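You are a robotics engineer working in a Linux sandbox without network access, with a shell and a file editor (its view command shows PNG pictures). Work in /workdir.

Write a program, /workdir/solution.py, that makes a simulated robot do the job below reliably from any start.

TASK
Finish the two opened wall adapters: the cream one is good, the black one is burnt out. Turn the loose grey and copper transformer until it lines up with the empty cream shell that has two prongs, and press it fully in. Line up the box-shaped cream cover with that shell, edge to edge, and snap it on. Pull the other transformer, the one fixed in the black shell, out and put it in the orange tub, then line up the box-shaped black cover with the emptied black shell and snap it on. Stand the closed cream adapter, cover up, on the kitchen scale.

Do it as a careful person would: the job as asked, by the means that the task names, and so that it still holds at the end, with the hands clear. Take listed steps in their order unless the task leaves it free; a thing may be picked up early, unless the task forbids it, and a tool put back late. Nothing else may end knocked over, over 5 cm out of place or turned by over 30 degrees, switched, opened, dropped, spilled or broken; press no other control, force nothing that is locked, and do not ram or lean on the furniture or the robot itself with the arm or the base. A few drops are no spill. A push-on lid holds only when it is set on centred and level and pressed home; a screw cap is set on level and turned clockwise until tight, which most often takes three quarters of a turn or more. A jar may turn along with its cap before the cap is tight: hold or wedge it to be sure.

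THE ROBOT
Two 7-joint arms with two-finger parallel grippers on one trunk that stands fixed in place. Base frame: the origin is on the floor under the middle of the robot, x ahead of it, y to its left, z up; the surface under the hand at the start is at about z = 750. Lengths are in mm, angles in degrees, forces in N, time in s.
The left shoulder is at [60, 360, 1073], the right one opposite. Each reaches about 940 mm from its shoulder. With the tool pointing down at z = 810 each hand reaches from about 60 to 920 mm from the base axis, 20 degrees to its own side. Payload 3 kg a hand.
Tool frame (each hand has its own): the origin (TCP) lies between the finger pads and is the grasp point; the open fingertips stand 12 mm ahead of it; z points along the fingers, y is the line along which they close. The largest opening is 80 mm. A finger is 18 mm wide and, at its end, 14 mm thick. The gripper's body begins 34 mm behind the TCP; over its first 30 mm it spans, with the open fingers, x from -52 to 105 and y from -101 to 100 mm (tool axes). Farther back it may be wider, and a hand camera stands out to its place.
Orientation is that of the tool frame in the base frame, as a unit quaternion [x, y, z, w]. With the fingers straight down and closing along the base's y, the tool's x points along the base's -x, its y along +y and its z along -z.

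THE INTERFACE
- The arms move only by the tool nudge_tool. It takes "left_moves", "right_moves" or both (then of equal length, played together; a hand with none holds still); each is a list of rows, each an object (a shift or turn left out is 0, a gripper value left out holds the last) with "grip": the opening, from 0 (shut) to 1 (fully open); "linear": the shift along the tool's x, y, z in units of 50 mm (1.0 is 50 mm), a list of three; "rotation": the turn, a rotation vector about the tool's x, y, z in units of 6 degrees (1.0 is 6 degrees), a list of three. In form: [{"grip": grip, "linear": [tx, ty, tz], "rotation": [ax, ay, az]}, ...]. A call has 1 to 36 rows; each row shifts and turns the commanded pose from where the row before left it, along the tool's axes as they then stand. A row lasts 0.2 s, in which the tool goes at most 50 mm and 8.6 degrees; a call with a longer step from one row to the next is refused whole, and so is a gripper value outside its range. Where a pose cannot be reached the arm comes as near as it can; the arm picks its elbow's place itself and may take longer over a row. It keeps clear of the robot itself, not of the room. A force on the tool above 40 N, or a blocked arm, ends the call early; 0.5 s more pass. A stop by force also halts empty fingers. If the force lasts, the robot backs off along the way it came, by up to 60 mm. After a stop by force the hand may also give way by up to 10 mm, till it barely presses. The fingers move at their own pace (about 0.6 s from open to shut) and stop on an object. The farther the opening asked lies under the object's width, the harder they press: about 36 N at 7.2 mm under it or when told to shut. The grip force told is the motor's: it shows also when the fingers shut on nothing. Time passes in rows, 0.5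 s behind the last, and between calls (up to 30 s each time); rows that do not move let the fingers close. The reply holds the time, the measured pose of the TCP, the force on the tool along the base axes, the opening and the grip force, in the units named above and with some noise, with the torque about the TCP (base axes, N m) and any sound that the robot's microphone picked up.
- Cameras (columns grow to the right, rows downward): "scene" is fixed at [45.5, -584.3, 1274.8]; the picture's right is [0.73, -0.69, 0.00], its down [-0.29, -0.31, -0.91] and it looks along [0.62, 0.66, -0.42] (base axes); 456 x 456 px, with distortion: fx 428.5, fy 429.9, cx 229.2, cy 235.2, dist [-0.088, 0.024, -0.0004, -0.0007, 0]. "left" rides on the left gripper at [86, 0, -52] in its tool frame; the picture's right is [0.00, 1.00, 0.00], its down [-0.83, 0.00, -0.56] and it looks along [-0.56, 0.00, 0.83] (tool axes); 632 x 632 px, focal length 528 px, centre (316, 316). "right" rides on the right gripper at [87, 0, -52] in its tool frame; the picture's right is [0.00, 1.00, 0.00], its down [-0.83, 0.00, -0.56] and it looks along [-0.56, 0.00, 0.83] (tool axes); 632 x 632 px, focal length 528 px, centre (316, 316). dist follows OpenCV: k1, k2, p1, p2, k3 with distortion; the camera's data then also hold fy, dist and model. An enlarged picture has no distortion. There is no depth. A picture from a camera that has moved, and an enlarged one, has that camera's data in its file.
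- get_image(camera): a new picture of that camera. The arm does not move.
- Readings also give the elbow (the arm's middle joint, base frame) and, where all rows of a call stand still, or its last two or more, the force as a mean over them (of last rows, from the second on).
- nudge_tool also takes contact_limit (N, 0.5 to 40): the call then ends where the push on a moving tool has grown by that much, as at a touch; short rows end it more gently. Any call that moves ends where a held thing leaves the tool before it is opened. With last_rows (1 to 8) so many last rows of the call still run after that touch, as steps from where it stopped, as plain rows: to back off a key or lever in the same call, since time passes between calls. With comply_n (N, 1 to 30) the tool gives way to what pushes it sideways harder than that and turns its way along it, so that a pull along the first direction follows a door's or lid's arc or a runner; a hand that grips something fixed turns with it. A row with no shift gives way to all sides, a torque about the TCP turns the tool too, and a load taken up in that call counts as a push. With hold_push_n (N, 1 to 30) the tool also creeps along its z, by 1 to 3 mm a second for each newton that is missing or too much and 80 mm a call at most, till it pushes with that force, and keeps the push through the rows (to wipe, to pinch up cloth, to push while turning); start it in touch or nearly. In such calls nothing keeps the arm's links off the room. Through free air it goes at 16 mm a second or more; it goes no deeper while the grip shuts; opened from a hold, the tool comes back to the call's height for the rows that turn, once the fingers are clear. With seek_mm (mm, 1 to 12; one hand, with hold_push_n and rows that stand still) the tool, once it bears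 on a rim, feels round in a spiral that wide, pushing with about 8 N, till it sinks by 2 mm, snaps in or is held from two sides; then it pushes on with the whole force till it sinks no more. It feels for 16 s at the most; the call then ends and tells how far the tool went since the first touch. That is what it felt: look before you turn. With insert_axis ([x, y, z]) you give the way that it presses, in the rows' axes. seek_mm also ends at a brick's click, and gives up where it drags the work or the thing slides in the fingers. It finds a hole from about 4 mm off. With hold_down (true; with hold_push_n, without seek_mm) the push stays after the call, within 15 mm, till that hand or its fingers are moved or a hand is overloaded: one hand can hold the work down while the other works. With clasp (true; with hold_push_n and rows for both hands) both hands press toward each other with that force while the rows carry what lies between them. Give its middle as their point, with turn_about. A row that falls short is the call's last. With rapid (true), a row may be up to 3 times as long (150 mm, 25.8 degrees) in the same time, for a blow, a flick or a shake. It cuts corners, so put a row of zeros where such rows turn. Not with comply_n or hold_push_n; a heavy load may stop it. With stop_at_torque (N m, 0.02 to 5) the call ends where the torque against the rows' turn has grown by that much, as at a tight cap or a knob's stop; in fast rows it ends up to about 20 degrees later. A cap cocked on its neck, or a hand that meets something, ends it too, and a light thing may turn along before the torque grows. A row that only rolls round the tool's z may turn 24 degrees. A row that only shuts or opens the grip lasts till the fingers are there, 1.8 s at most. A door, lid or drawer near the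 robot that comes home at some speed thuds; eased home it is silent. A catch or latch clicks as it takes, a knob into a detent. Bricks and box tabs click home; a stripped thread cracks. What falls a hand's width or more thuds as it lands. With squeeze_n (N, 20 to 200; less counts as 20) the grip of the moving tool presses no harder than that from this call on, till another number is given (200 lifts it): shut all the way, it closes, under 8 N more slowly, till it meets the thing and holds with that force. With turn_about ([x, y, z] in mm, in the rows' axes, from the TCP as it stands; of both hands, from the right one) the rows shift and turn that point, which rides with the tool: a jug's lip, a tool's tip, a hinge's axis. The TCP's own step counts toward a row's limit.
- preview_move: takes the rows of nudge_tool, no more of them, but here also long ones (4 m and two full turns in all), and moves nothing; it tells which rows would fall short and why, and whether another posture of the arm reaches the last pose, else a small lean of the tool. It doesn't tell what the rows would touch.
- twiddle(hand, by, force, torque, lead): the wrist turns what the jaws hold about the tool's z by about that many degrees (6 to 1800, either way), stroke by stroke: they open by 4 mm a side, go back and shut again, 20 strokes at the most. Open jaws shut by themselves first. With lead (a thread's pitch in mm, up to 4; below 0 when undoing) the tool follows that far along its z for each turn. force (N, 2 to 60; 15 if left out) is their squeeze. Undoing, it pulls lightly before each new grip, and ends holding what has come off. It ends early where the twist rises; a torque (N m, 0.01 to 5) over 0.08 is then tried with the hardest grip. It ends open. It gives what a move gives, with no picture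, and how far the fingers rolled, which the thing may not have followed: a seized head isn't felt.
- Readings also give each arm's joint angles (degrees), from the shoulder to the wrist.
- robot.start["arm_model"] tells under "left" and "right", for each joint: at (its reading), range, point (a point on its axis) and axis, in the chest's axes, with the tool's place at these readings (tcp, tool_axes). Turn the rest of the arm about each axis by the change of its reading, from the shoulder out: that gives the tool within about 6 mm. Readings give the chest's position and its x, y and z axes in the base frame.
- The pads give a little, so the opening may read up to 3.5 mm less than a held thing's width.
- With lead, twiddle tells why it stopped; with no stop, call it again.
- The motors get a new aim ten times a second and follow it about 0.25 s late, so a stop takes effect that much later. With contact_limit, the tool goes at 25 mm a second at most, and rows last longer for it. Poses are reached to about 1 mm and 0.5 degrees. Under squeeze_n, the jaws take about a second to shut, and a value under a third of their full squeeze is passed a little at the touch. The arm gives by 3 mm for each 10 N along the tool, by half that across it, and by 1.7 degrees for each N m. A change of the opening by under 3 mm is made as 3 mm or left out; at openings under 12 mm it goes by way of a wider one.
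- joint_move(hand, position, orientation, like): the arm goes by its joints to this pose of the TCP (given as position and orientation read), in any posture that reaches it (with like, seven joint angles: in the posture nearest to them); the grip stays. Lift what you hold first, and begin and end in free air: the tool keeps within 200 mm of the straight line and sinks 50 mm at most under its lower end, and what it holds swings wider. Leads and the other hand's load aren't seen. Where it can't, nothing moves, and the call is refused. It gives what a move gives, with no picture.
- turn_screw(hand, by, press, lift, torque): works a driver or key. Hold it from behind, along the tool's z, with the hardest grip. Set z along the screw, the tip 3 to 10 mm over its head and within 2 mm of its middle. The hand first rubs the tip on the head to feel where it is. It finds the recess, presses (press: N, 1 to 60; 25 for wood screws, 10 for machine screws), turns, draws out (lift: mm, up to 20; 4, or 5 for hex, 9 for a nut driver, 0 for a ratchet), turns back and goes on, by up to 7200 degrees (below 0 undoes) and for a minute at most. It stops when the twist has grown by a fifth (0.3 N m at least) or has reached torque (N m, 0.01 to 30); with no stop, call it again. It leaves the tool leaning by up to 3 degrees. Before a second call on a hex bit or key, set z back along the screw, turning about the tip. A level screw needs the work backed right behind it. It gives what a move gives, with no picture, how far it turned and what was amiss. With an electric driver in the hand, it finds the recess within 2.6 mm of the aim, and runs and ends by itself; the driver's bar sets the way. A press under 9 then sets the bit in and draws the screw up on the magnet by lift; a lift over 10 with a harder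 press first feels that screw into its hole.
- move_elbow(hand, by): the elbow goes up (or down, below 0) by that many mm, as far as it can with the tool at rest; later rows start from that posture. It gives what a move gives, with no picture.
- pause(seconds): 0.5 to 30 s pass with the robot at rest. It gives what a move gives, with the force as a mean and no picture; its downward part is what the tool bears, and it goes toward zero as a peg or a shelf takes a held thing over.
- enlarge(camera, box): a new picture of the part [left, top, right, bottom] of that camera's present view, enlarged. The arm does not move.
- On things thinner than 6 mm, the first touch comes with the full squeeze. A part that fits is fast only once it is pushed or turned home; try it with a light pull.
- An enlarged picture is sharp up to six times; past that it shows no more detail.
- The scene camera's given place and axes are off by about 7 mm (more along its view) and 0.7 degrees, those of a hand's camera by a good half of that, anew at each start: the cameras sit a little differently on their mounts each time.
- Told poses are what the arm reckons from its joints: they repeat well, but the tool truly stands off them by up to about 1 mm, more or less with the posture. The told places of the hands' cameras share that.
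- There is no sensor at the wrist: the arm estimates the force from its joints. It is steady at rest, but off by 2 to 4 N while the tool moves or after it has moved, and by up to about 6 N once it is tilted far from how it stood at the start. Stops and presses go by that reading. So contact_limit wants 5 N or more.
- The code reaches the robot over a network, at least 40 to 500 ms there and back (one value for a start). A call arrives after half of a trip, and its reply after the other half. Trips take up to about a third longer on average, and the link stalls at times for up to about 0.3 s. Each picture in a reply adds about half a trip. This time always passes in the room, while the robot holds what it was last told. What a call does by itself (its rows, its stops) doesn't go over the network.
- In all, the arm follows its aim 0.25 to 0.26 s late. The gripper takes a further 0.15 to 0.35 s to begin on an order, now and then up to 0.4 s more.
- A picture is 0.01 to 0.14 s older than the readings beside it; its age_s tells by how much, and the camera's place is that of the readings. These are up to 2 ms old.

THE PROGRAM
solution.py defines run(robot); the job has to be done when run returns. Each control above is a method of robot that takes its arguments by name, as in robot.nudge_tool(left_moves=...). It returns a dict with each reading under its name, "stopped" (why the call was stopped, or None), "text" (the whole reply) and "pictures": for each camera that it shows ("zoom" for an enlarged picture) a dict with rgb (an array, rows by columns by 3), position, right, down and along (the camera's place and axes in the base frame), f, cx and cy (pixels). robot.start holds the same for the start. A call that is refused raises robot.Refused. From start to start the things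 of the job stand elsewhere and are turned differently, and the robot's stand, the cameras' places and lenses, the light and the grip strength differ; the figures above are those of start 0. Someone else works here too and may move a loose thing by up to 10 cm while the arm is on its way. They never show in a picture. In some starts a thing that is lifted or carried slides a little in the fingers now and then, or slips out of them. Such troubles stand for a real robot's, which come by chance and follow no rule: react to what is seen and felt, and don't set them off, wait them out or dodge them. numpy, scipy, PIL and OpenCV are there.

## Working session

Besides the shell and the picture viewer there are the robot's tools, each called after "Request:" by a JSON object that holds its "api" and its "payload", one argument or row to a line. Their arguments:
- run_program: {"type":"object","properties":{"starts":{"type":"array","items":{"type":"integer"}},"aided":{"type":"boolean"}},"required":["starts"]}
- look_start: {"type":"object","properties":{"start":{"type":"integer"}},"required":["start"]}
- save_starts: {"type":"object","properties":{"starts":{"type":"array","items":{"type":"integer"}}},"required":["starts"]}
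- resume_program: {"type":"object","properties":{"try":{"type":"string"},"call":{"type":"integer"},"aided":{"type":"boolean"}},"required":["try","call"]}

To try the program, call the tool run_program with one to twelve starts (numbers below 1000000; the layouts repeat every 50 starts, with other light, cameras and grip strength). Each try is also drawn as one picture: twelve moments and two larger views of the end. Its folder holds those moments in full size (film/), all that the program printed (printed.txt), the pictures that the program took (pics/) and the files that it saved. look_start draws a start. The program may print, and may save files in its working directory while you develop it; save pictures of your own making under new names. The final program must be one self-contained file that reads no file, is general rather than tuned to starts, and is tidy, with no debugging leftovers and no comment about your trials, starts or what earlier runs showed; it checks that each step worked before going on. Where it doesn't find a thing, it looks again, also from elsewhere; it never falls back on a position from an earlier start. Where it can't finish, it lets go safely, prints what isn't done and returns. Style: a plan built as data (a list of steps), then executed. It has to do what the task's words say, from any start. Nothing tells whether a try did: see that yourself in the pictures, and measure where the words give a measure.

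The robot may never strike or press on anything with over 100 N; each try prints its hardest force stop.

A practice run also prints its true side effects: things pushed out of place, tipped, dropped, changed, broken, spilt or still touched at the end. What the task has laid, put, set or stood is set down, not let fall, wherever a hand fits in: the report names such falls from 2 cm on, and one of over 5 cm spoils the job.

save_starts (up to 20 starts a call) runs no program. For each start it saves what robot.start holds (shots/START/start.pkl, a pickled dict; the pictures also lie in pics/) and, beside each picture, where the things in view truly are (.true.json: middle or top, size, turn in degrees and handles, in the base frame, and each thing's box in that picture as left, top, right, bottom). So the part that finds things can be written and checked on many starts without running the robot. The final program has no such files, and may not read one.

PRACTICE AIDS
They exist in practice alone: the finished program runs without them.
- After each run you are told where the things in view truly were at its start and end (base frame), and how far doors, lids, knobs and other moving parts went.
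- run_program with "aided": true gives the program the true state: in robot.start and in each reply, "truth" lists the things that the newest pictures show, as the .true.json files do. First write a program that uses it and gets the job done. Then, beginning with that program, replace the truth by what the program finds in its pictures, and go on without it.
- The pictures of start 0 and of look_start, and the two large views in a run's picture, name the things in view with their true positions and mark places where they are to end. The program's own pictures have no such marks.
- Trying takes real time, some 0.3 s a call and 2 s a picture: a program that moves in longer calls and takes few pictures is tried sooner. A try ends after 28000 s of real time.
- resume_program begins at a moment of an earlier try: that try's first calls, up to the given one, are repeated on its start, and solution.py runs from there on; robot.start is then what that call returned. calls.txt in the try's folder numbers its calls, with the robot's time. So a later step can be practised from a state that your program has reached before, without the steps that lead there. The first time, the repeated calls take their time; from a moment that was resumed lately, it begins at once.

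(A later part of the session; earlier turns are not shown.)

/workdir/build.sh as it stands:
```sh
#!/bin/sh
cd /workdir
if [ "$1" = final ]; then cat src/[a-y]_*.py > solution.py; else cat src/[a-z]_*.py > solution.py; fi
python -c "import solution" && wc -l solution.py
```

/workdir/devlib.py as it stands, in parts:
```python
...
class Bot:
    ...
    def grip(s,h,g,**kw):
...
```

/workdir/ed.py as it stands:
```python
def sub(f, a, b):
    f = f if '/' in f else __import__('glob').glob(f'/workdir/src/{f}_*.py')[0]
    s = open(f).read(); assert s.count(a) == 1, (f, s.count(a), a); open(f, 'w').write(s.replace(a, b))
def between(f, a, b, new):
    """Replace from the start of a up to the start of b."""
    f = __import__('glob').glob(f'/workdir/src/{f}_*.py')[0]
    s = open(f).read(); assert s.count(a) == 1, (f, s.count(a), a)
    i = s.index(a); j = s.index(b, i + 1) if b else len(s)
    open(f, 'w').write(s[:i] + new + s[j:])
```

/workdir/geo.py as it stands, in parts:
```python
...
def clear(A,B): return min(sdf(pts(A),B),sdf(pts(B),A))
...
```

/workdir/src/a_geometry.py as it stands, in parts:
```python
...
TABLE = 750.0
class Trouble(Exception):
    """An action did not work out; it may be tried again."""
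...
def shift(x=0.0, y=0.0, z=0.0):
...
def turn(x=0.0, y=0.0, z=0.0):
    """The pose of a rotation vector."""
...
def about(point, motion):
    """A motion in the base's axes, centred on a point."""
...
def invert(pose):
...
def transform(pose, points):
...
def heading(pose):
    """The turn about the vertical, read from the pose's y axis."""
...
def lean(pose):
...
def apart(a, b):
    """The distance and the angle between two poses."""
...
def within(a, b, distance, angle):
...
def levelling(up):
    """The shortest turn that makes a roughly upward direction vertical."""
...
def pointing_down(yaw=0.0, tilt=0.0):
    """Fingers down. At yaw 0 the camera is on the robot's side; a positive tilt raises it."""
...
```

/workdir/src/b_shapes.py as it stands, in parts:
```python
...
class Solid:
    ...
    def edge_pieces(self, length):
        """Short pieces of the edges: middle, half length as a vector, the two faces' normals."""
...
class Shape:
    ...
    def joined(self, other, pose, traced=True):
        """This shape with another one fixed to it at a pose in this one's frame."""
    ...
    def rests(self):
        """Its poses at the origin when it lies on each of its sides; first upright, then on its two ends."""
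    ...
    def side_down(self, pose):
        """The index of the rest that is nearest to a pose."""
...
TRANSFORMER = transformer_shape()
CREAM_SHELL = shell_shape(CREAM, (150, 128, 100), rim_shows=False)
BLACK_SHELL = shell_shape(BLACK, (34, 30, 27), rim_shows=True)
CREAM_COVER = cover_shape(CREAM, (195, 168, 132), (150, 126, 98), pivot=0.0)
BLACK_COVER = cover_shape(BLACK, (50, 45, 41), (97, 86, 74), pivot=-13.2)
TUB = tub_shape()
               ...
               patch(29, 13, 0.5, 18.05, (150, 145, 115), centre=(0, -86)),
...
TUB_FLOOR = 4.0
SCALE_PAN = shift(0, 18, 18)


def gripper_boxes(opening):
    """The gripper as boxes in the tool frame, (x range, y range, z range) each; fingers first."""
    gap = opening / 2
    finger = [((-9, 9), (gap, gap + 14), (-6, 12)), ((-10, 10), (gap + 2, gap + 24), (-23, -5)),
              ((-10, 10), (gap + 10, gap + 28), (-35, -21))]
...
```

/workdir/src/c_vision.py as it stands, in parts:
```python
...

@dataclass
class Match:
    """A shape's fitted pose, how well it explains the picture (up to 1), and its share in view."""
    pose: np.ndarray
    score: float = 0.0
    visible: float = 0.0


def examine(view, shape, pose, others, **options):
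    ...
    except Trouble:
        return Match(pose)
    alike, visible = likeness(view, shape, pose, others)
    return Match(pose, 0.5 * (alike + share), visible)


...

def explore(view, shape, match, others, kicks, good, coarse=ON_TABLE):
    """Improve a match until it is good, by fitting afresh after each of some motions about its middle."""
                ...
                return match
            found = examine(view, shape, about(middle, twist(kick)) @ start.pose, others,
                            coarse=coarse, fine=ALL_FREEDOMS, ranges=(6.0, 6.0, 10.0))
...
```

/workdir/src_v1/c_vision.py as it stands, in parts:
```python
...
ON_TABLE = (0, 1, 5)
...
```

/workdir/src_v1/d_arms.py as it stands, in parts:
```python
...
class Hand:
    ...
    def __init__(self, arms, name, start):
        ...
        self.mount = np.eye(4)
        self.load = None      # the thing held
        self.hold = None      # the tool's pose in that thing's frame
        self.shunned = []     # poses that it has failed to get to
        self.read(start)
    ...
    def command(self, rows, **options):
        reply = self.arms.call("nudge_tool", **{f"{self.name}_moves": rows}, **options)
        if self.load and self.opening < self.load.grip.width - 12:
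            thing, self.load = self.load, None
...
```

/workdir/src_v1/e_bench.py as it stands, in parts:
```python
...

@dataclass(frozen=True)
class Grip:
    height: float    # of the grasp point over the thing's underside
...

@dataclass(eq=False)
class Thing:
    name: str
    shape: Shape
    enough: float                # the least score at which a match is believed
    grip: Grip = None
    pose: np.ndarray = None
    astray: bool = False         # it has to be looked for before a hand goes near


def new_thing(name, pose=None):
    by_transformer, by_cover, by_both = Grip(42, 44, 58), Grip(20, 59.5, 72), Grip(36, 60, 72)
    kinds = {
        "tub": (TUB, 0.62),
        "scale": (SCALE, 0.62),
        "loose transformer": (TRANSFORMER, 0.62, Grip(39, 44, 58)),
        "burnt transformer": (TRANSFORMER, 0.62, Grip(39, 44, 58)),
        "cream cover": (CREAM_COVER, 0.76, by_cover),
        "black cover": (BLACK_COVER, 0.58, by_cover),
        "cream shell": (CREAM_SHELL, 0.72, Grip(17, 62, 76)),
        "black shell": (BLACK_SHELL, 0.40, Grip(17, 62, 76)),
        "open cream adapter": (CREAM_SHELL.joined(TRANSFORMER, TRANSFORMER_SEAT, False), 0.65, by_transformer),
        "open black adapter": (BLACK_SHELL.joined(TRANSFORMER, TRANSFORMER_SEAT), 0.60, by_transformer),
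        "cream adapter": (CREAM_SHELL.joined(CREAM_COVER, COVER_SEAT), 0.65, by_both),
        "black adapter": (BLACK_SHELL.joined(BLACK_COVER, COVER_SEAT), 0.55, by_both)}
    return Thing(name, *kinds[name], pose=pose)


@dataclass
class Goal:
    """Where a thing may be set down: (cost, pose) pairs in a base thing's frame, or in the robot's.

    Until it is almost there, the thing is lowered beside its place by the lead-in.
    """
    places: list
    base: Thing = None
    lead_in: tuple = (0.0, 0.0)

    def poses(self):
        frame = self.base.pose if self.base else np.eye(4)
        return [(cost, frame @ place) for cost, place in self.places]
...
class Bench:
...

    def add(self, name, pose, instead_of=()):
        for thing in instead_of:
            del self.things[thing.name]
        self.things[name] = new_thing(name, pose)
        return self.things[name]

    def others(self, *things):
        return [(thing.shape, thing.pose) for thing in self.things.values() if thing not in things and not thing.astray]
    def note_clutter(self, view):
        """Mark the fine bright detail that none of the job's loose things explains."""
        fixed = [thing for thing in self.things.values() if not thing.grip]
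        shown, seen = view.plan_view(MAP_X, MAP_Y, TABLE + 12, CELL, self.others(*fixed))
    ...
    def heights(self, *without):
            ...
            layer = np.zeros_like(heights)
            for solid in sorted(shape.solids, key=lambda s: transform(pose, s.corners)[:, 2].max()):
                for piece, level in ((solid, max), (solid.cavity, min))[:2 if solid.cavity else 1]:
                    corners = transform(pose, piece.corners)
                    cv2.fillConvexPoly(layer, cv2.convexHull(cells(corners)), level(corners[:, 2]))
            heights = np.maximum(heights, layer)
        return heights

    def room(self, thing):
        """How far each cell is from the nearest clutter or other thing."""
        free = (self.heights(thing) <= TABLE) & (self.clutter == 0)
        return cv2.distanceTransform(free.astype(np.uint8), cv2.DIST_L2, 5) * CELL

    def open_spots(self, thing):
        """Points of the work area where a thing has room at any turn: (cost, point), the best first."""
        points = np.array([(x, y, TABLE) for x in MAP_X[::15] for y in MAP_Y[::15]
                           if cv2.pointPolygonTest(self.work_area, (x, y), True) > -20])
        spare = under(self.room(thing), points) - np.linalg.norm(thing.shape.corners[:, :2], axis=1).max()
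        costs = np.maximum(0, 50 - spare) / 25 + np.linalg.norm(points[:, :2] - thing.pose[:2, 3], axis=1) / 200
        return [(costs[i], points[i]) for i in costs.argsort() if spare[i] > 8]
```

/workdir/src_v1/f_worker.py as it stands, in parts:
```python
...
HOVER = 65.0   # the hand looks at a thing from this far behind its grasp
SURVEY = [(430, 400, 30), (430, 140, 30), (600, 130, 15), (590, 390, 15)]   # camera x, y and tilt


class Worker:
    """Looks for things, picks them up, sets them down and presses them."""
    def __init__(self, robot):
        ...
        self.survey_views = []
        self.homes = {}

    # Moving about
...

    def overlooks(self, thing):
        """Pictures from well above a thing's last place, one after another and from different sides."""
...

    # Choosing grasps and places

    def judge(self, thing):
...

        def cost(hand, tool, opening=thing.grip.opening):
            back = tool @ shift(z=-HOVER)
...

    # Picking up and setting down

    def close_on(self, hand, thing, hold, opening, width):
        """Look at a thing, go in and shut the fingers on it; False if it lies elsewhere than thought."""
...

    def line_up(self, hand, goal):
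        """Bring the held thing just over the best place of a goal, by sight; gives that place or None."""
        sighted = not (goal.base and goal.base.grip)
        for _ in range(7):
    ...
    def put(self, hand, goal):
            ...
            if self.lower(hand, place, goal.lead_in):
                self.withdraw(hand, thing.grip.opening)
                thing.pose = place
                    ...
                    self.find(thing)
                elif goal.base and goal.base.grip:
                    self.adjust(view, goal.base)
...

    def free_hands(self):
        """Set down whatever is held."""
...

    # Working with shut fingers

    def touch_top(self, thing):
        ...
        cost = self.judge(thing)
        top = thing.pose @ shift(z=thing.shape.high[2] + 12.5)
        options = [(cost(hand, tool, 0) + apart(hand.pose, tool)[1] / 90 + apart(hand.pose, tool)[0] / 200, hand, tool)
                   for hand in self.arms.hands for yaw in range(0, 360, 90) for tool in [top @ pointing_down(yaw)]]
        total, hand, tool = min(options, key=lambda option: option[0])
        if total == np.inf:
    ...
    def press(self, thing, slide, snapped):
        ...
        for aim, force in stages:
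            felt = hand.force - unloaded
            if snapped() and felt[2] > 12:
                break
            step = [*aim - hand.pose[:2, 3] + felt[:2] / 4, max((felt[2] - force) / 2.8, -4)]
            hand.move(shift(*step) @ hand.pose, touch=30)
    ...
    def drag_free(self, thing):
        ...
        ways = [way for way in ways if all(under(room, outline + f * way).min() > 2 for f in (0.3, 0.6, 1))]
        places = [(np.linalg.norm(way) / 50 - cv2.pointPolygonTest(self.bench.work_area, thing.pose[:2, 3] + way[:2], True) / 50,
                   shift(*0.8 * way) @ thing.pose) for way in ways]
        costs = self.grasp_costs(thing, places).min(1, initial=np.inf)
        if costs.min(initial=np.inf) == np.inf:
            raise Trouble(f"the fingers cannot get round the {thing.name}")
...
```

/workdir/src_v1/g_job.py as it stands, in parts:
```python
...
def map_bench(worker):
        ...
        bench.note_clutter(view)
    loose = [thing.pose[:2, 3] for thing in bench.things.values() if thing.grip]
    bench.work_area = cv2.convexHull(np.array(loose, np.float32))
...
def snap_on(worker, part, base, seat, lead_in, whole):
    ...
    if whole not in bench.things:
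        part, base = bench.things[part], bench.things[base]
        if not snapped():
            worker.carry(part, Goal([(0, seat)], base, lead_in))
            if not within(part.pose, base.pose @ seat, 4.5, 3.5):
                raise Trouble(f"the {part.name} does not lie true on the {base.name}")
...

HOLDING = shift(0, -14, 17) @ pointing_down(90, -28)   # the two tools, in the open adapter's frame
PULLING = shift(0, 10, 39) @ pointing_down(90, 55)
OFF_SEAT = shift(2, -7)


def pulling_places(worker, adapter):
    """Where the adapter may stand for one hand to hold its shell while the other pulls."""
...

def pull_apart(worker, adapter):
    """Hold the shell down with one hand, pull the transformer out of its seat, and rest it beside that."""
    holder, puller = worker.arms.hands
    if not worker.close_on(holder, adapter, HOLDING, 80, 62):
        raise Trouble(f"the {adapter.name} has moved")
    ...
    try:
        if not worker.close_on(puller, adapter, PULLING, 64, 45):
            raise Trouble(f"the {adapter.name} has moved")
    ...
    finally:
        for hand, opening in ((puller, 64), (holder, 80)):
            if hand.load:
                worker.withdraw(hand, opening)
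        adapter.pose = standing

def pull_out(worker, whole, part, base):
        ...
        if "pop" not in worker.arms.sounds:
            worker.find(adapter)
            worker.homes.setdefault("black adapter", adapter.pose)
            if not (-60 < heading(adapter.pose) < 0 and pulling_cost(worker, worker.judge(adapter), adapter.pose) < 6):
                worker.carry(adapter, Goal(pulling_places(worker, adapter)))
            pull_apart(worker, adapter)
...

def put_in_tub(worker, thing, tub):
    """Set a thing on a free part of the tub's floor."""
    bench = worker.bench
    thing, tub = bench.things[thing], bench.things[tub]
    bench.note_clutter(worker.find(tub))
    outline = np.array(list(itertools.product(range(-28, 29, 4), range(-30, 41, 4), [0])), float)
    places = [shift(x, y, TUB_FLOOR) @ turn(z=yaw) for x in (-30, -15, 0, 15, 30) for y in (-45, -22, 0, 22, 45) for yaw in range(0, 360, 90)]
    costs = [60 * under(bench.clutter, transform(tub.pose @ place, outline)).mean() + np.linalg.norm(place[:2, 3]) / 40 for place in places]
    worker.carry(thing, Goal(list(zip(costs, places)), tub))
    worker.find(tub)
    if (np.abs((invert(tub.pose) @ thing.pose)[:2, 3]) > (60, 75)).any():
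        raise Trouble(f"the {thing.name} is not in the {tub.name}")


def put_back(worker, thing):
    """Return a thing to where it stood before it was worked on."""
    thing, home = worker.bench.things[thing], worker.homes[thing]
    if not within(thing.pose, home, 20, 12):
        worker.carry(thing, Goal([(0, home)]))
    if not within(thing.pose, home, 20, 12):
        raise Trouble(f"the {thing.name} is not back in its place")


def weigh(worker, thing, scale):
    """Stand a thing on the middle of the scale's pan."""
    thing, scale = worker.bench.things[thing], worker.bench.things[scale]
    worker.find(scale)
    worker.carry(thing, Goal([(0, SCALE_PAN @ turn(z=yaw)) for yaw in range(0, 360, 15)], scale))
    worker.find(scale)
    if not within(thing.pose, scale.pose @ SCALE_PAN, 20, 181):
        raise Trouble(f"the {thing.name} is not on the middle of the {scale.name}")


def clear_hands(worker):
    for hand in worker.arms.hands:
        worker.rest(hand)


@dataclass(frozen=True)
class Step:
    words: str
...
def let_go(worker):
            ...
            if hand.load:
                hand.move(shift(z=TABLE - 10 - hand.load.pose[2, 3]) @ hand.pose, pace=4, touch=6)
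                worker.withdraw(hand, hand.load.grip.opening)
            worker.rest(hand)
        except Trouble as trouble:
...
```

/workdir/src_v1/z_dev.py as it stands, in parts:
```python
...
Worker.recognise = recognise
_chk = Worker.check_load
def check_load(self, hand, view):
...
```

```bash
cd /workdir && python - <<'EOF'
from ed import *
sub('c','''    pose: np.ndarray
    score: float = 0.0
    visible: float = 0.0
''','''    view: View
    pose: np.ndarray
    score: float = 0.0
    visible: float = 0.0
''')
sub('c','return Match(pose)','return Match(view, pose)')
sub('c','return Match(pose, 0.5','return Match(view, pose, 0.5')
sub('c','def explore(view, shape, match, others,','def explore(shape, match, others,')
sub('c','found = examine(view, shape, about(','found = examine(match.view, shape, about(')
sub('d','''        self.load = None      # the thing held
''','''        self.load = None      # the thing held
        self.grasp = None
''')
sub('d','self.load.grip.width','self.grasp.width')

between('e','@dataclass(frozen=True)\nclass Grip','@dataclass\nclass Goal','''@dataclass(eq=False)
class Grasp:
    hold: np.ndarray   # the tool's pose in the thing's frame
    width: float       # between the shut fingers
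    opening: float     # on the way in and out


def from_above(height, width, opening):
    return [Grasp(shift(z=height) @ pointing_down(yaw, tilt), width, opening)
            for yaw in (90, -90) for tilt in (0, -15, 15, -30, 30)]


@functools.cache
def from_all_round(shape):
    """Grasps across each of a shape's axes, from every side."""
    points = np.array([edge[0] for solid in shape.solids for edge in solid.edge_pieces(3)])
    grasps = []
    for side in (turn(z=90), turn(z=-90), turn(x=90), turn(x=-90), turn(), turn(z=180)):
        for angle in range(0, 360, 10):
            hold = shift(*shape.middle) @ side @ turn(y=angle)
            x, y, z = transform(invert(hold), points).T
            depth = min(0.0, z.min() + 18)
            between = y[(np.abs(x) < 10) & (z < depth + 12)]
            width = np.ptp(between) if len(between) else 0
            if 25 < width < 64:
                grasps.append(Grasp(hold @ shift(0, between.min() + width / 2, depth), width, width + 16))
    return grasps


@dataclass(eq=False)
class Thing:
    name: str
    shape: Shape
    enough: float              # the least score at which a match is believed
    upright_grasps: list = ()
    pose: np.ndarray = None
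    home: np.ndarray = None    # its pose when it was first gripped
    astray: bool = False       # it has to be looked for before a hand goes near
    propped: bool = False      # it does not lie flat, so its height and lean are uncertain

    @property
    def loose(self):
        return bool(self.upright_grasps)

    @property
    def tipped(self):
        return lean(self.pose) > 12

    @property
    def grasps(self):
        return from_all_round(self.shape) if self.tipped else self.upright_grasps

    @property
    def rest(self):
        """Its pose at the origin, lying flat on the side that is down."""
        return self.shape.rests[self.shape.side_down(self.pose)]


def new_thing(name):
    kinds = {
        "tub": (TUB, 0.62),
        "scale": (SCALE, 0.62),
        "loose transformer": (TRANSFORMER, 0.62, from_above(39, 44, 58)),
        "burnt transformer": (TRANSFORMER, 0.62, from_above(39, 44, 58)),
        "cream cover": (CREAM_COVER, 0.76, from_above(20, 59.5, 72)),
        "black cover": (BLACK_COVER, 0.58, from_above(20, 59.5, 72)),
        "cream shell": (CREAM_SHELL, 0.72, from_above(17, 62, 76)),
        "black shell": (BLACK_SHELL, 0.40, from_above(17, 62, 76)),
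        "open cream adapter": (OPEN_CREAM_ADAPTER, 0.65, from_above(42, 44, 58)),
        "open black adapter": (OPEN_BLACK_ADAPTER, 0.60, from_above(42, 44, 58)),
        "cream adapter": (CREAM_ADAPTER, 0.65, from_above(36, 60, 72)),
        "black adapter": (BLACK_ADAPTER, 0.55, from_above(36, 60, 72))}
    return Thing(name, *kinds[name])


''')
sub('b','''SCALE_PAN = shift(0, 18, 18)
''','''SCALE_PAN = shift(0, 18, 18)

OPEN_CREAM_ADAPTER = CREAM_SHELL.joined(TRANSFORMER, TRANSFORMER_SEAT, traced=False)
OPEN_BLACK_ADAPTER = BLACK_SHELL.joined(TRANSFORMER, TRANSFORMER_SEAT)
CREAM_ADAPTER = CREAM_SHELL.joined(CREAM_COVER, COVER_SEAT)
BLACK_ADAPTER = BLACK_SHELL.joined(BLACK_COVER, COVER_SEAT)
''')
between('e','    def add(self','    def others','''    def add(self, name, pose, instead_of=()):
        new = self.things[name] = new_thing(name)
        new.pose = pose
        for thing in instead_of:
            new.home = self.things.pop(thing.name).home

''')
sub('e','if not thing.grip]','if not thing.loose]')
between('e','            for solid in sorted(shape.solids','    def room','''            for solid in sorted(shape.solids, key=lambda s: transform(pose, s.corners)[:, 2].max()):
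                corners = transform(pose, solid.corners)
                cv2.fillConvexPoly(layer, cv2.convexHull(cells(corners)), corners[:, 2].max())
                hollow = transform(pose, solid.cavity.corners) if solid.cavity else corners
                if hollow[:, 2].max() > corners[:, 2].max():
                    cv2.fillConvexPoly(layer, cv2.convexHull(cells(hollow)), hollow[:, 2].min())
            heights = np.maximum(heights, layer)
        return heights

    def settled(self, thing, pose):
        """The pose in which a thing would lie flat on whatever is under it."""
        rest = thing.shape.rests[thing.shape.side_down(pose)]
        middle = transform(pose, thing.shape.middle)
        flat = about(middle, levelling(pose[:3, :3] @ rest[2, :3])) @ pose
        return shift(z=under(self.heights(thing), middle[None])[0] + rest[2, 3] - flat[2, 3]) @ flat

    def is_another(self, thing, pose):
        """Whether a match at this pose only repeats another loose thing."""
        middle, top = transform(pose, thing.shape.middle), transform(pose, thing.shape.corners)[:, 2].max()
        return any(np.linalg.norm(middle[:2] - other.pose[:2, 3]) < 15
                   and top < transform(other.pose, other.shape.corners)[:, 2].max() + 7
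                   for other in self.things.values() if other is not thing and other.loose and not other.astray)

''')

sub('f','''        self.homes = {}
''','')
between('f','    def overlooks','    # Choosing grasps','''    def overlooks(self, thing, distance):
        """Pictures from above a thing's last place, one after another and from different sides."""
        hands = [hand for hand in self.arms.hands if hand.load] or self.arms.hands
        point = [*thing.pose[:2, 3], TABLE + 20]
        options = [(hand.strain(pose) + ((tilt - 30) / 25) ** 2 + abs(roll - hand.roll(hand.pose)) / 300, hand, pose)
                   for hand in hands for roll in range(-60, 181, 30) for tilt in (30, 15, 0)
                   for pose in [hand.facing(point, distance, roll, tilt)]]
        for _ in range(2):
            cost, hand, pose = min(options, key=lambda option: option[0], default=(np.inf, None, None))
            if cost == np.inf:
                return
            yield self.view_from(hand, pose)
            options = [option for option in options if apart(option[2], pose)[1] > 80]

    def recognise(self, view, thing):
        """Find a thing in a picture, at its last pose or standing near it; tells whether it is there."""
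        others = self.bench.others(thing)
        freedoms = ALL_FREEDOMS if thing.propped else ON_TABLE
        match = examine_both_ways(view, thing.shape, thing.pose, others, doubt=0.03, fine=freedoms)
        if match.visible < 0.25 or match.score < thing.enough - 0.1:
            match = None
        if not (thing.tipped or thing.propped) and (not match or match.score < thing.enough + 0.1):
            for lead in search([view], thing.shape, shift(z=TABLE), others)[:1]:
                found = examine(view, thing.shape, lead.pose, others)
                if (lead.score > thing.enough and within(found.pose, thing.pose, 140, 181)
                        and (not match or found.score > match.score + 0.03)):
                    match = found
        if match:
            thing.pose = match.pose
        return bool(match)

    def recognise_anyhow(self, views, thing):
        """Find a thing that may lie anywhere and on any side; tells whether it is there."""
        shape, others = thing.shape, self.bench.others(thing)
        leads = [lead for rest in shape.rests[:None if thing.loose else 1]
                 for lead in search(views, shape, shift(z=TABLE) @ rest, others, masked=False)
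                 if not self.bench.is_another(thing, lead.pose)]
        leads.sort(key=lambda lead: -lead.score)
        matches = [explore(shape, lead, others, TUMBLES, good=0.85) for lead in leads[:4]]
        match = max(matches, key=lambda match: match.score * min(1.0, 0.3 + 0.8 * match.visible), default=None)
        if not match or match.score < thing.enough - 0.05:
            return False
        flat = examine(match.view, shape, self.bench.settled(thing, match.pose), others)
        thing.propped = flat.score < match.score - 0.05
        thing.pose = match.pose if thing.propped else flat.pose
        return True

    def adjust(self, view, thing):
        """Follow a small shift of a thing that may be half hidden."""
        match = examine(view, thing.shape, thing.pose, self.bench.others(thing), ranges=(3.0, 3.0, 3.0))
        if match.score > thing.enough:
            thing.pose = match.pose

    def find(self, thing):
        """Look for a thing from above its last place and then all over; gives the picture that shows it."""
        views = []
        for view in self.overlooks(thing, 360):
            if not thing.astray and self.recognise(view, thing):
                return view
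            views.append(view)
        thing.astray = True
        if not any(hand.load for hand in self.arms.hands):
            for view, other in itertools.product(views[:1], self.bench.things.values()):
                if other.loose and not other.astray and within(other.pose, thing.pose, 170, 181):
                    self.recognise(view, other)
            for pictures in (views, (view for _, view in self.survey())):
                if self.recognise_anyhow(list(pictures), thing):
                    for view in self.overlooks(thing, 200 if thing.loose else 360):
                        if self.recognise_anyhow([view], thing):
                            thing.astray = False
                            return view
        raise Trouble(f"the {thing.name} is not to be seen")

    def check_load(self, hand, view):
        """Measure how the held thing sits in the fingers, if the picture shows it clearly."""
        thing = hand.load
        others = self.bench.others(thing)
        x, y, z = hand.pose[:3, :3].T
        sliding = np.block([[x, 0, 0, 0], [z, 0, 0, 0], [0, 0, 0, y]])
        unmoved = examine(view, thing.shape, thing.pose, others, coarse=sliding, fine=ALL_FREEDOMS,
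                          ranges=(2.0, 2.0, 3.0))
        match = explore(thing.shape, unmoved, others, SLIDES @ sliding, thing.enough + 0.1, coarse=sliding)
        if match.score < thing.enough:
            match = unmoved
        if match.score > thing.enough - 0.1:
            thing.pose, hand.hold = match.pose, invert(match.pose) @ hand.pose

''')
sub('f','''# camera x, y and tilt
''','''# camera x, y and tilt
TUMBLES = [(0, 0, 0, x, y, 0) for x in (0, -18, 18) for y in (0, -18, 18)]
SLIDES = np.array(list(itertools.product((0, -10, 10), (0, 10), (0, -20, 20))))
''')
between('f','        def cost(hand, tool, opening=','    # Picking up','''        def cost(hand, tool, opening):
            if lean(tool) < 110:
                return np.inf
            strain = max(hand.strain(tool), hand.strain(tool @ shift(z=-HOVER)))
            if strain == np.inf:
                return strain
            points = transform(tool, gripper_frame(round(opening)))
            if max(depth_in(heights, points - step * tool[:3, 2]) for step in (0, 25)) > -2:
                return np.inf
            cluttered = under(self.bench.clutter, points[points[:, 2] < TABLE + CLUTTER_HEIGHT]).any()
            return strain + 3 * cluttered + ((180 - lean(tool)) / 20) ** 2

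        return cost

    def ways(self, thing):
        return list(itertools.product(self.arms.hands, thing.grasps))

    def way_costs(self, thing, places, ways):
        """For each (cost, pose) of a thing and each (hand, grasp), the cost of holding it there that way."""
        cost = self.judge(thing)
        return np.array([[extra + cost(hand, pose @ grasp.hold, grasp.opening) for hand, grasp in ways]
                         for extra, pose in places]).reshape(len(places), len(ways))

    def open_places(self, thing, rest):
        """Places on the table for a thing lying on one of its sides."""
        return [(cost, shift(*point) @ turn(z=yaw) @ rest)
                for cost, point in self.bench.open_spots(thing)[:10 if thing.tipped else 30]
                for yaw in range(0, 360, 30)]

    def stopovers(self, thing, goal):
        """Places on the table from which a new grasp gets a thing to its goal."""
        ways = self.ways(thing)
        onward = self.way_costs(thing, goal.poses(), ways).min(0, initial=np.inf)
        places = self.open_places(thing, thing.rest)
        costs = self.way_costs(thing, places, list(itertools.compress(ways, onward < np.inf)))
        costs = (costs + onward[onward < np.inf]).min(1, initial=np.inf)
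        return Goal([(cost, pose) for cost, (_, pose) in zip(costs, places) if cost < np.inf])

    def best_place(self, hand, goal):
        """The place of a goal to which the hand gets its load most easily, or None."""
        cost = self.judge(hand.load)
        options = [(extra + cost(hand, place @ hand.hold, hand.grasp.opening) + hand.effort(place @ hand.hold), place)
                   for extra, place in goal.poses()]
        total, place = min(options, key=lambda option: option[0], default=(np.inf, None))
        return place if total < np.inf else None

''')
between('f','    def close_on','    def line_up','''    def close_on(self, hand, thing, grasp):
        """Look at a thing, go in and shut the fingers on it; False if it lies elsewhere than thought."""
        expected, hand.grasp = thing.pose, grasp
        self.travel(hand, expected @ grasp.hold @ shift(z=-HOVER))
        hand.set_opening(grasp.opening)
        view = hand.look()
        if self.arms.other(hand).load is not thing and not self.recognise(view, thing):
            self.find(thing)
        if not within(thing.pose, expected, 10, 8) or not within(hand.pose, view.tool, 5, 5):
            return False
        tool = thing.pose @ grasp.hold
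        hand.move(tool @ shift(z=-35))
        blocked = hand.move(tool, touch=8)
        if not blocked:
            hand.set_opening(0)
        if blocked or abs(hand.opening - grasp.width) > 6:
            self.withdraw(hand)
            thing.astray = self.arms.other(hand).load is not thing
            raise Trouble(f"the fingers did not get hold of the {thing.name}")
        missed = (invert(tool) @ hand.pose)[:3, 3]
        hand.load, hand.hold = thing, grasp.hold @ shift(missed[0], 0, missed[2])
        thing.pose, thing.propped = hand.pose @ invert(hand.hold), False
        if thing.home is None:
            thing.home = thing.pose
        return True

    def withdraw(self, hand):
        """Open the fingers and back away along them."""
        hand.load = None
        hand.set_opening(hand.grasp.opening)
        hand.move(hand.pose @ shift(z=-HOVER), pace=20)

    def take(self, thing, goal):
        """Grip a thing in the way that best suits its goal; gives the hand, or None to plan anew."""
        ways = self.ways(thing)
        here = self.way_costs(thing, [(0, thing.pose)], ways)[0]
        ways, here = list(itertools.compress(ways, here < np.inf)), here[here < np.inf]
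        if not ways:
            self.drag_free(thing)
            return None
        total = here + self.way_costs(thing, goal.poses(), ways).min(0, initial=np.inf)
        if total.min() == np.inf:
            total = here + self.way_costs(thing, self.stopovers(thing, goal).places, ways).min(0, initial=np.inf)
        if total.min() == np.inf:
            raise Trouble(f"no way was found to get the {thing.name} to its place")
        hand, grasp = ways[total.argmin()]
        return hand if self.close_on(hand, thing, grasp) else None

''')
sub('f','sighted = not (goal.base and goal.base.grip)','sighted = not (goal.base and goal.base.loose)')
sub('f','self.withdraw(hand, thing.grip.opening)','self.withdraw(hand)')
sub('f','elif goal.base and goal.base.grip:','elif goal.base and goal.base.loose:')
between('f','    def free_hands','    # Working with shut','''    def standing(self, name):
        """The named thing, after it has been found and stood up again if it had fallen."""
        thing = self.bench.things[name]
        if thing.astray:
            self.find(thing)
        upright, on_end = thing.shape.rests[:2]
        for _ in range(4):
            if not thing.tipped:
                return thing
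            places = self.open_places(thing, upright)
            if thing.shape.side_down(thing.pose) > 2:
                places += [(cost + 5, pose) for cost, pose in self.open_places(thing, on_end)]
            self.carry(thing, Goal(places))
        raise Trouble(f"the {name} could not be stood up")

    def let_down(self, hand):
        """Lower the held thing where it is until it rests on something, and release it."""
        thing = hand.load
        gap = transform(thing.pose, thing.shape.corners)[:, 2].min() - TABLE
        hand.move(shift(z=-gap - 15) @ hand.pose, pace=4, touch=6)
        self.withdraw(hand)
        thing.astray = True

    def free_hands(self):
        """Set down whatever is held."""
        for hand in self.arms.hands:
            try:
                if hand.load:
                    self.put(hand, Goal(self.open_places(hand.load, hand.load.rest)))
            finally:
                if hand.load:
                    self.let_down(hand)

''')
between('f','        top = thing.pose @ shift(z=thing.shape.high','        total, hand, tool = min','''        top = shift(*transform(thing.pose, thing.shape.middle)[:2],
                    transform(thing.pose, thing.shape.corners)[:, 2].max() + 12.5)
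        tools = [top @ pointing_down(heading(thing.pose) + yaw) for yaw in range(0, 360, 90)]
        options = [(cost(hand, tool, 0) + apart(hand.pose, tool)[1] / 90 + apart(hand.pose, tool)[0] / 200, hand, tool)
                   for hand in self.arms.hands for tool in tools]
''')
sub('f','''            felt = hand.force - unloaded
            if snapped() and felt[2] > 12:
                break
''','''            if snapped() and force > 15:
                break
            felt = hand.force - unloaded
''')
between('f','        places = [(np.linalg.norm(way) / 50','        if costs.min(initial','''        inside = [cv2.pointPolygonTest(self.bench.work_area, thing.pose[:2, 3] + way[:2], True) for way in ways]
        places = [((np.linalg.norm(way) - depth) / 50, shift(*0.8 * way) @ thing.pose)
                  for way, depth in zip(ways, inside)]
        costs = self.way_costs(thing, places, self.ways(thing)).min(1, initial=np.inf)
''')

# ---------------- job
sub('g','if thing.grip]','if thing.loose]')
sub('g','''        part, base = bench.things[part], bench.things[base]
        if not snapped():
''','''        part, base = bench.things[part], bench.things[base]
        if not snapped():
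            part, base = worker.standing(part.name), worker.standing(base.name)
''')
between('g','HOLDING = ','OFF_SEAT =','''HOLDING = Grasp(shift(0, -14, 17) @ pointing_down(90, -28), 62, 80)   # both in the open adapter's frame
PULLING = Grasp(shift(0, 10, 39) @ pointing_down(90, 55), 45, 64)
''')
between('g','def pulling_places','def pull_apart','''def pulling_costs(worker, adapter, poses):
    """How hard it is, at each pose of the adapter, for one hand to hold its shell while the other pulls."""
    cost = worker.judge(adapter)
    return [sum(cost(hand, pose @ grasp.hold, grasp.opening)
                for hand, grasp in zip(worker.arms.hands, (HOLDING, PULLING))) for pose in poses]


def pulling_places(worker, adapter):
    spots = [(0, adapter.pose[:3, 3])] + [(2 + extra, point) for extra, point in worker.bench.open_spots(adapter)]
    places = [(extra + abs(yaw + 55) / 30, shift(*point[:2], TABLE) @ turn(z=yaw))
              for extra, point in spots for yaw in range(-55, 0, 15)]
    costs = pulling_costs(worker, adapter, [pose for _, pose in places])
    return [(extra + cost, pose) for (extra, pose), cost in zip(places, costs) if cost < np.inf]


''')
sub('g','adapter, HOLDING, 80, 62)','adapter, HOLDING)')
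sub('g','adapter, PULLING, 64, 45)','adapter, PULLING)')
sub('g','''        for hand, opening in ((puller, 64), (holder, 80)):
            if hand.load:
                worker.withdraw(hand, opening)
''','''        for hand in (puller, holder):
            if hand.load:
                worker.withdraw(hand)
''')
between('g','''            worker.find(adapter)
''','''                worker.carry(adapter''','''            worker.find(adapter)
            worker.standing(whole)
            if not (-60 < heading(adapter.pose) < 0 and pulling_costs(worker, adapter, [adapter.pose])[0] < 16):
''')
between('g','def put_in_tub','def clear_hands','''def put_in_tub(worker, thing, tub):
    """Set a thing on a free part of the tub's floor."""
    bench = worker.bench
    thing, tub = bench.things[thing], bench.things[tub]

    def inside():
        x, y, z = transform(invert(tub.pose) @ thing.pose, thing.shape.middle)
        return abs(x) < 70 and abs(y) < 87 and z < 50

    if thing.astray:
        worker.find(thing)
    bench.note_clutter(worker.find(tub))
    graspable = worker.way_costs(thing, [(0, thing.pose)], worker.ways(thing)).min() < np.inf
    if graspable or not inside():
        footprint = np.array(list(itertools.product(range(-36, 37, 4), range(-36, 37, 4), [0])), float)
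        spots = [shift(x, y, TUB_FLOOR) for x in (-30, -15, 0, 15, 30) for y in (-45, -22, 0, 22, 45)]
        costs = [80 * under(bench.clutter, transform(tub.pose @ spot, footprint)).mean()
                 + np.linalg.norm(spot[:2, 3]) / 40 for spot in spots]
        worker.carry(thing, Goal([(cost, spot @ turn(z=yaw) @ thing.rest) for cost, spot in zip(costs, spots)
                                  for yaw in range(0, 360, 90)], tub))
        worker.find(tub)
    if not inside():
        raise Trouble(f"the {thing.name} is not in the {tub.name}")


def put_back(worker, thing):
    """Return a thing to where it stood before it was worked on."""
    thing = worker.standing(thing)
    if not within(thing.pose, thing.home, 20, 12):
        worker.carry(thing, Goal([(0, thing.home)]))
    if not within(thing.pose, thing.home, 20, 12):
        raise Trouble(f"the {thing.name} is not back in its place")


def weigh(worker, thing, scale):
    """Stand a thing on the middle of the scale's pan."""
    thing, scale = worker.standing(thing), worker.bench.things[scale]
    worker.find(scale)
    worker.carry(thing, Goal([(0, SCALE_PAN @ turn(z=yaw)) for yaw in range(0, 360, 15)], scale))
    worker.find(scale)
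    if thing.tipped or not within(thing.pose, scale.pose @ SCALE_PAN, 20, 181):
        raise Trouble(f"the {thing.name} is not on the middle of the {scale.name}")


''')
sub('g','''                hand.move(shift(z=TABLE - 10 - hand.load.pose[2, 3]) @ hand.pose, pace=4, touch=6)
                worker.withdraw(hand, hand.load.grip.opening)
''','''                worker.let_down(hand)
''')
sub('z','''_chk = Worker.check_load''','''_any = Worker.recognise_anyhow
def recognise_anyhow(self, views, thing):
    _scores.clear(); t = _tm.time(); ok = _any(self, views, thing)
    L('  ANY', [v.number for v in views], thing.name, ok, _f(thing.pose), 'side', thing.shape.side_down(thing.pose), 'lean %.0f' % lean(thing.pose), 'propped', thing.propped, _truth_pose(thing), ' '.join(sorted(_scores)[::-1][:5]), 'flat', _scores[-1:], '%.1fs' % (_tm.time() - t)); return ok
Worker.recognise_anyhow = recognise_anyhow
_chk = Worker.check_load''')
sub('z','''    if not o: return \'\'''','''    if not o: return \'\'
    if thing.tipped:
        m = transform(thing.pose, thing.shape.middle)
        return 'TRUE ' + str([(x['centre'], x['yaw'], x['tilt']) for x in _S['truth'] if 'adapter' in x['name'] and np.linalg.norm(m - x['centre']) < 40]) + ' mid %s' % m.round(1)''')
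EOF
./build.sh; grep -n "grip\b" src/*.py
cat > t14.py <<'EOF'
from vt import *
import sys
class W(Worker):
    def __init__(s,v):
        s.bench=Bench()
        for n,p in v.things.items(): s.bench.add(n,p)
def anyhow(run,ns,name):
    vs=[lv(run,n) for n in ns]; w=W(vs[0]); th=w.bench.things[name]; th.astray=True; t=time.time()
    others=w.bench.others(th)
    best=[[(round(float(m.score),2),th.shape.side_down(m.pose)) for m in search(vs,th.shape,shift(z=TABLE)@r,others,masked=False) if not w.bench.is_another(th,m.pose)][:1] for r in th.shape.rests]
    t=time.time(); ok=w.recognise_anyhow(vs,th)
    print(run,ns,name,ok,th.pose[:3,3].round(1),'side',th.shape.side_down(th.pose),'lean %.0f'%lean(th.pose),th.propped,best,'%.1fs'%(time.time()-t))
    return overlay(vs[0],[(th.shape,th.pose,others)],True,400,1.3,str(ns))
if __name__=='__main__':
    ims=[anyhow('023_start3',[n],'burnt transformer') for n in (42,43,49,50,52,53,61,62)]
    sheet(ims)
    for n in ('loose transformer','cream cover','cream adapter','open black adapter'): print(n,len(from_all_round(new_thing(n).shape)))
EOF
python t14.py
```

```text
1678 solution.py
src/d_arms.py:103:            self.command([{"grip": opening / 80}])
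023_start3 [42] burnt transformer True [546.1  61.7 752.8] side 0 lean 0 False [[(0.93, 0)], [(0.52, 2)], [(0.4, 2)], [(0.33, 4)], [(0.41, 3)], [(0.91, 5)]] 6.5s
023_start3 [43] burnt transformer True [545.2  61.7 752.8] side 0 lean 0 False [[(0.89, 0)], [(0.24, 1)], [(0.27, 2)], [(0.33, 4)], [(0.3, 3)], [(0.67, 5)]] 4.1s
023_start3 [49] burnt transformer True [609.5 -41.  750. ] side 0 lean 0 False [[(0.9, 0)], [(0.16, 1)], [(0.33, 2)], [(0.19, 3)], [(0.25, 4)], [(0.65, 5)]] 3.7s
023_start3 [50] burnt transformer True [609.8 -41.  750. ] side 0 lean 0 False [[(0.88, 0)], [(0.19, 1)], [(0.28, 2)], [(0.23, 3)], [(0.23, 4)], [(0.68, 5)]] 3.4s
023_start3 [52] burnt transformer True [563.1  24.9 793.3] side 5 lean 179 True [[(0.8, 0)], [(0.43, 2)], [(0.37, 2)], [(0.25, 3)], [(0.31, 4)], [(0.82, 5)]] 7.2s
023_start3 [53] burnt transformer True [561.5  24.  787.9] side 5 lean 180 False [[(0.75, 0)], [(0.25, 2)], [(0.39, 2)], [(0.4, 4)], [(0.4, 3)], [(0.84, 5)]] 3.6s
023_start3 [61] burnt transformer True [540.8 -50.  787.9] side 5 lean 180 False [[(0.72, 0)], [(0.24, 2)], [(0.25, 1)], [(0.3, 4)], [(0.28, 3)], [(0.79, 5)]] 3.7s
023_start3 [62] burnt transformer True [540.3 -49.6 787.9] side 5 lean 180 False [[(0.75, 0)], [(0.27, 2)], [(0.33, 2)], [(0.36, 4)], [(0.29, 3)], [(0.88, 5)]] 3.2s
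loose transformer 216
cream cover 144
cream adapter 122
open black adapter 112
```

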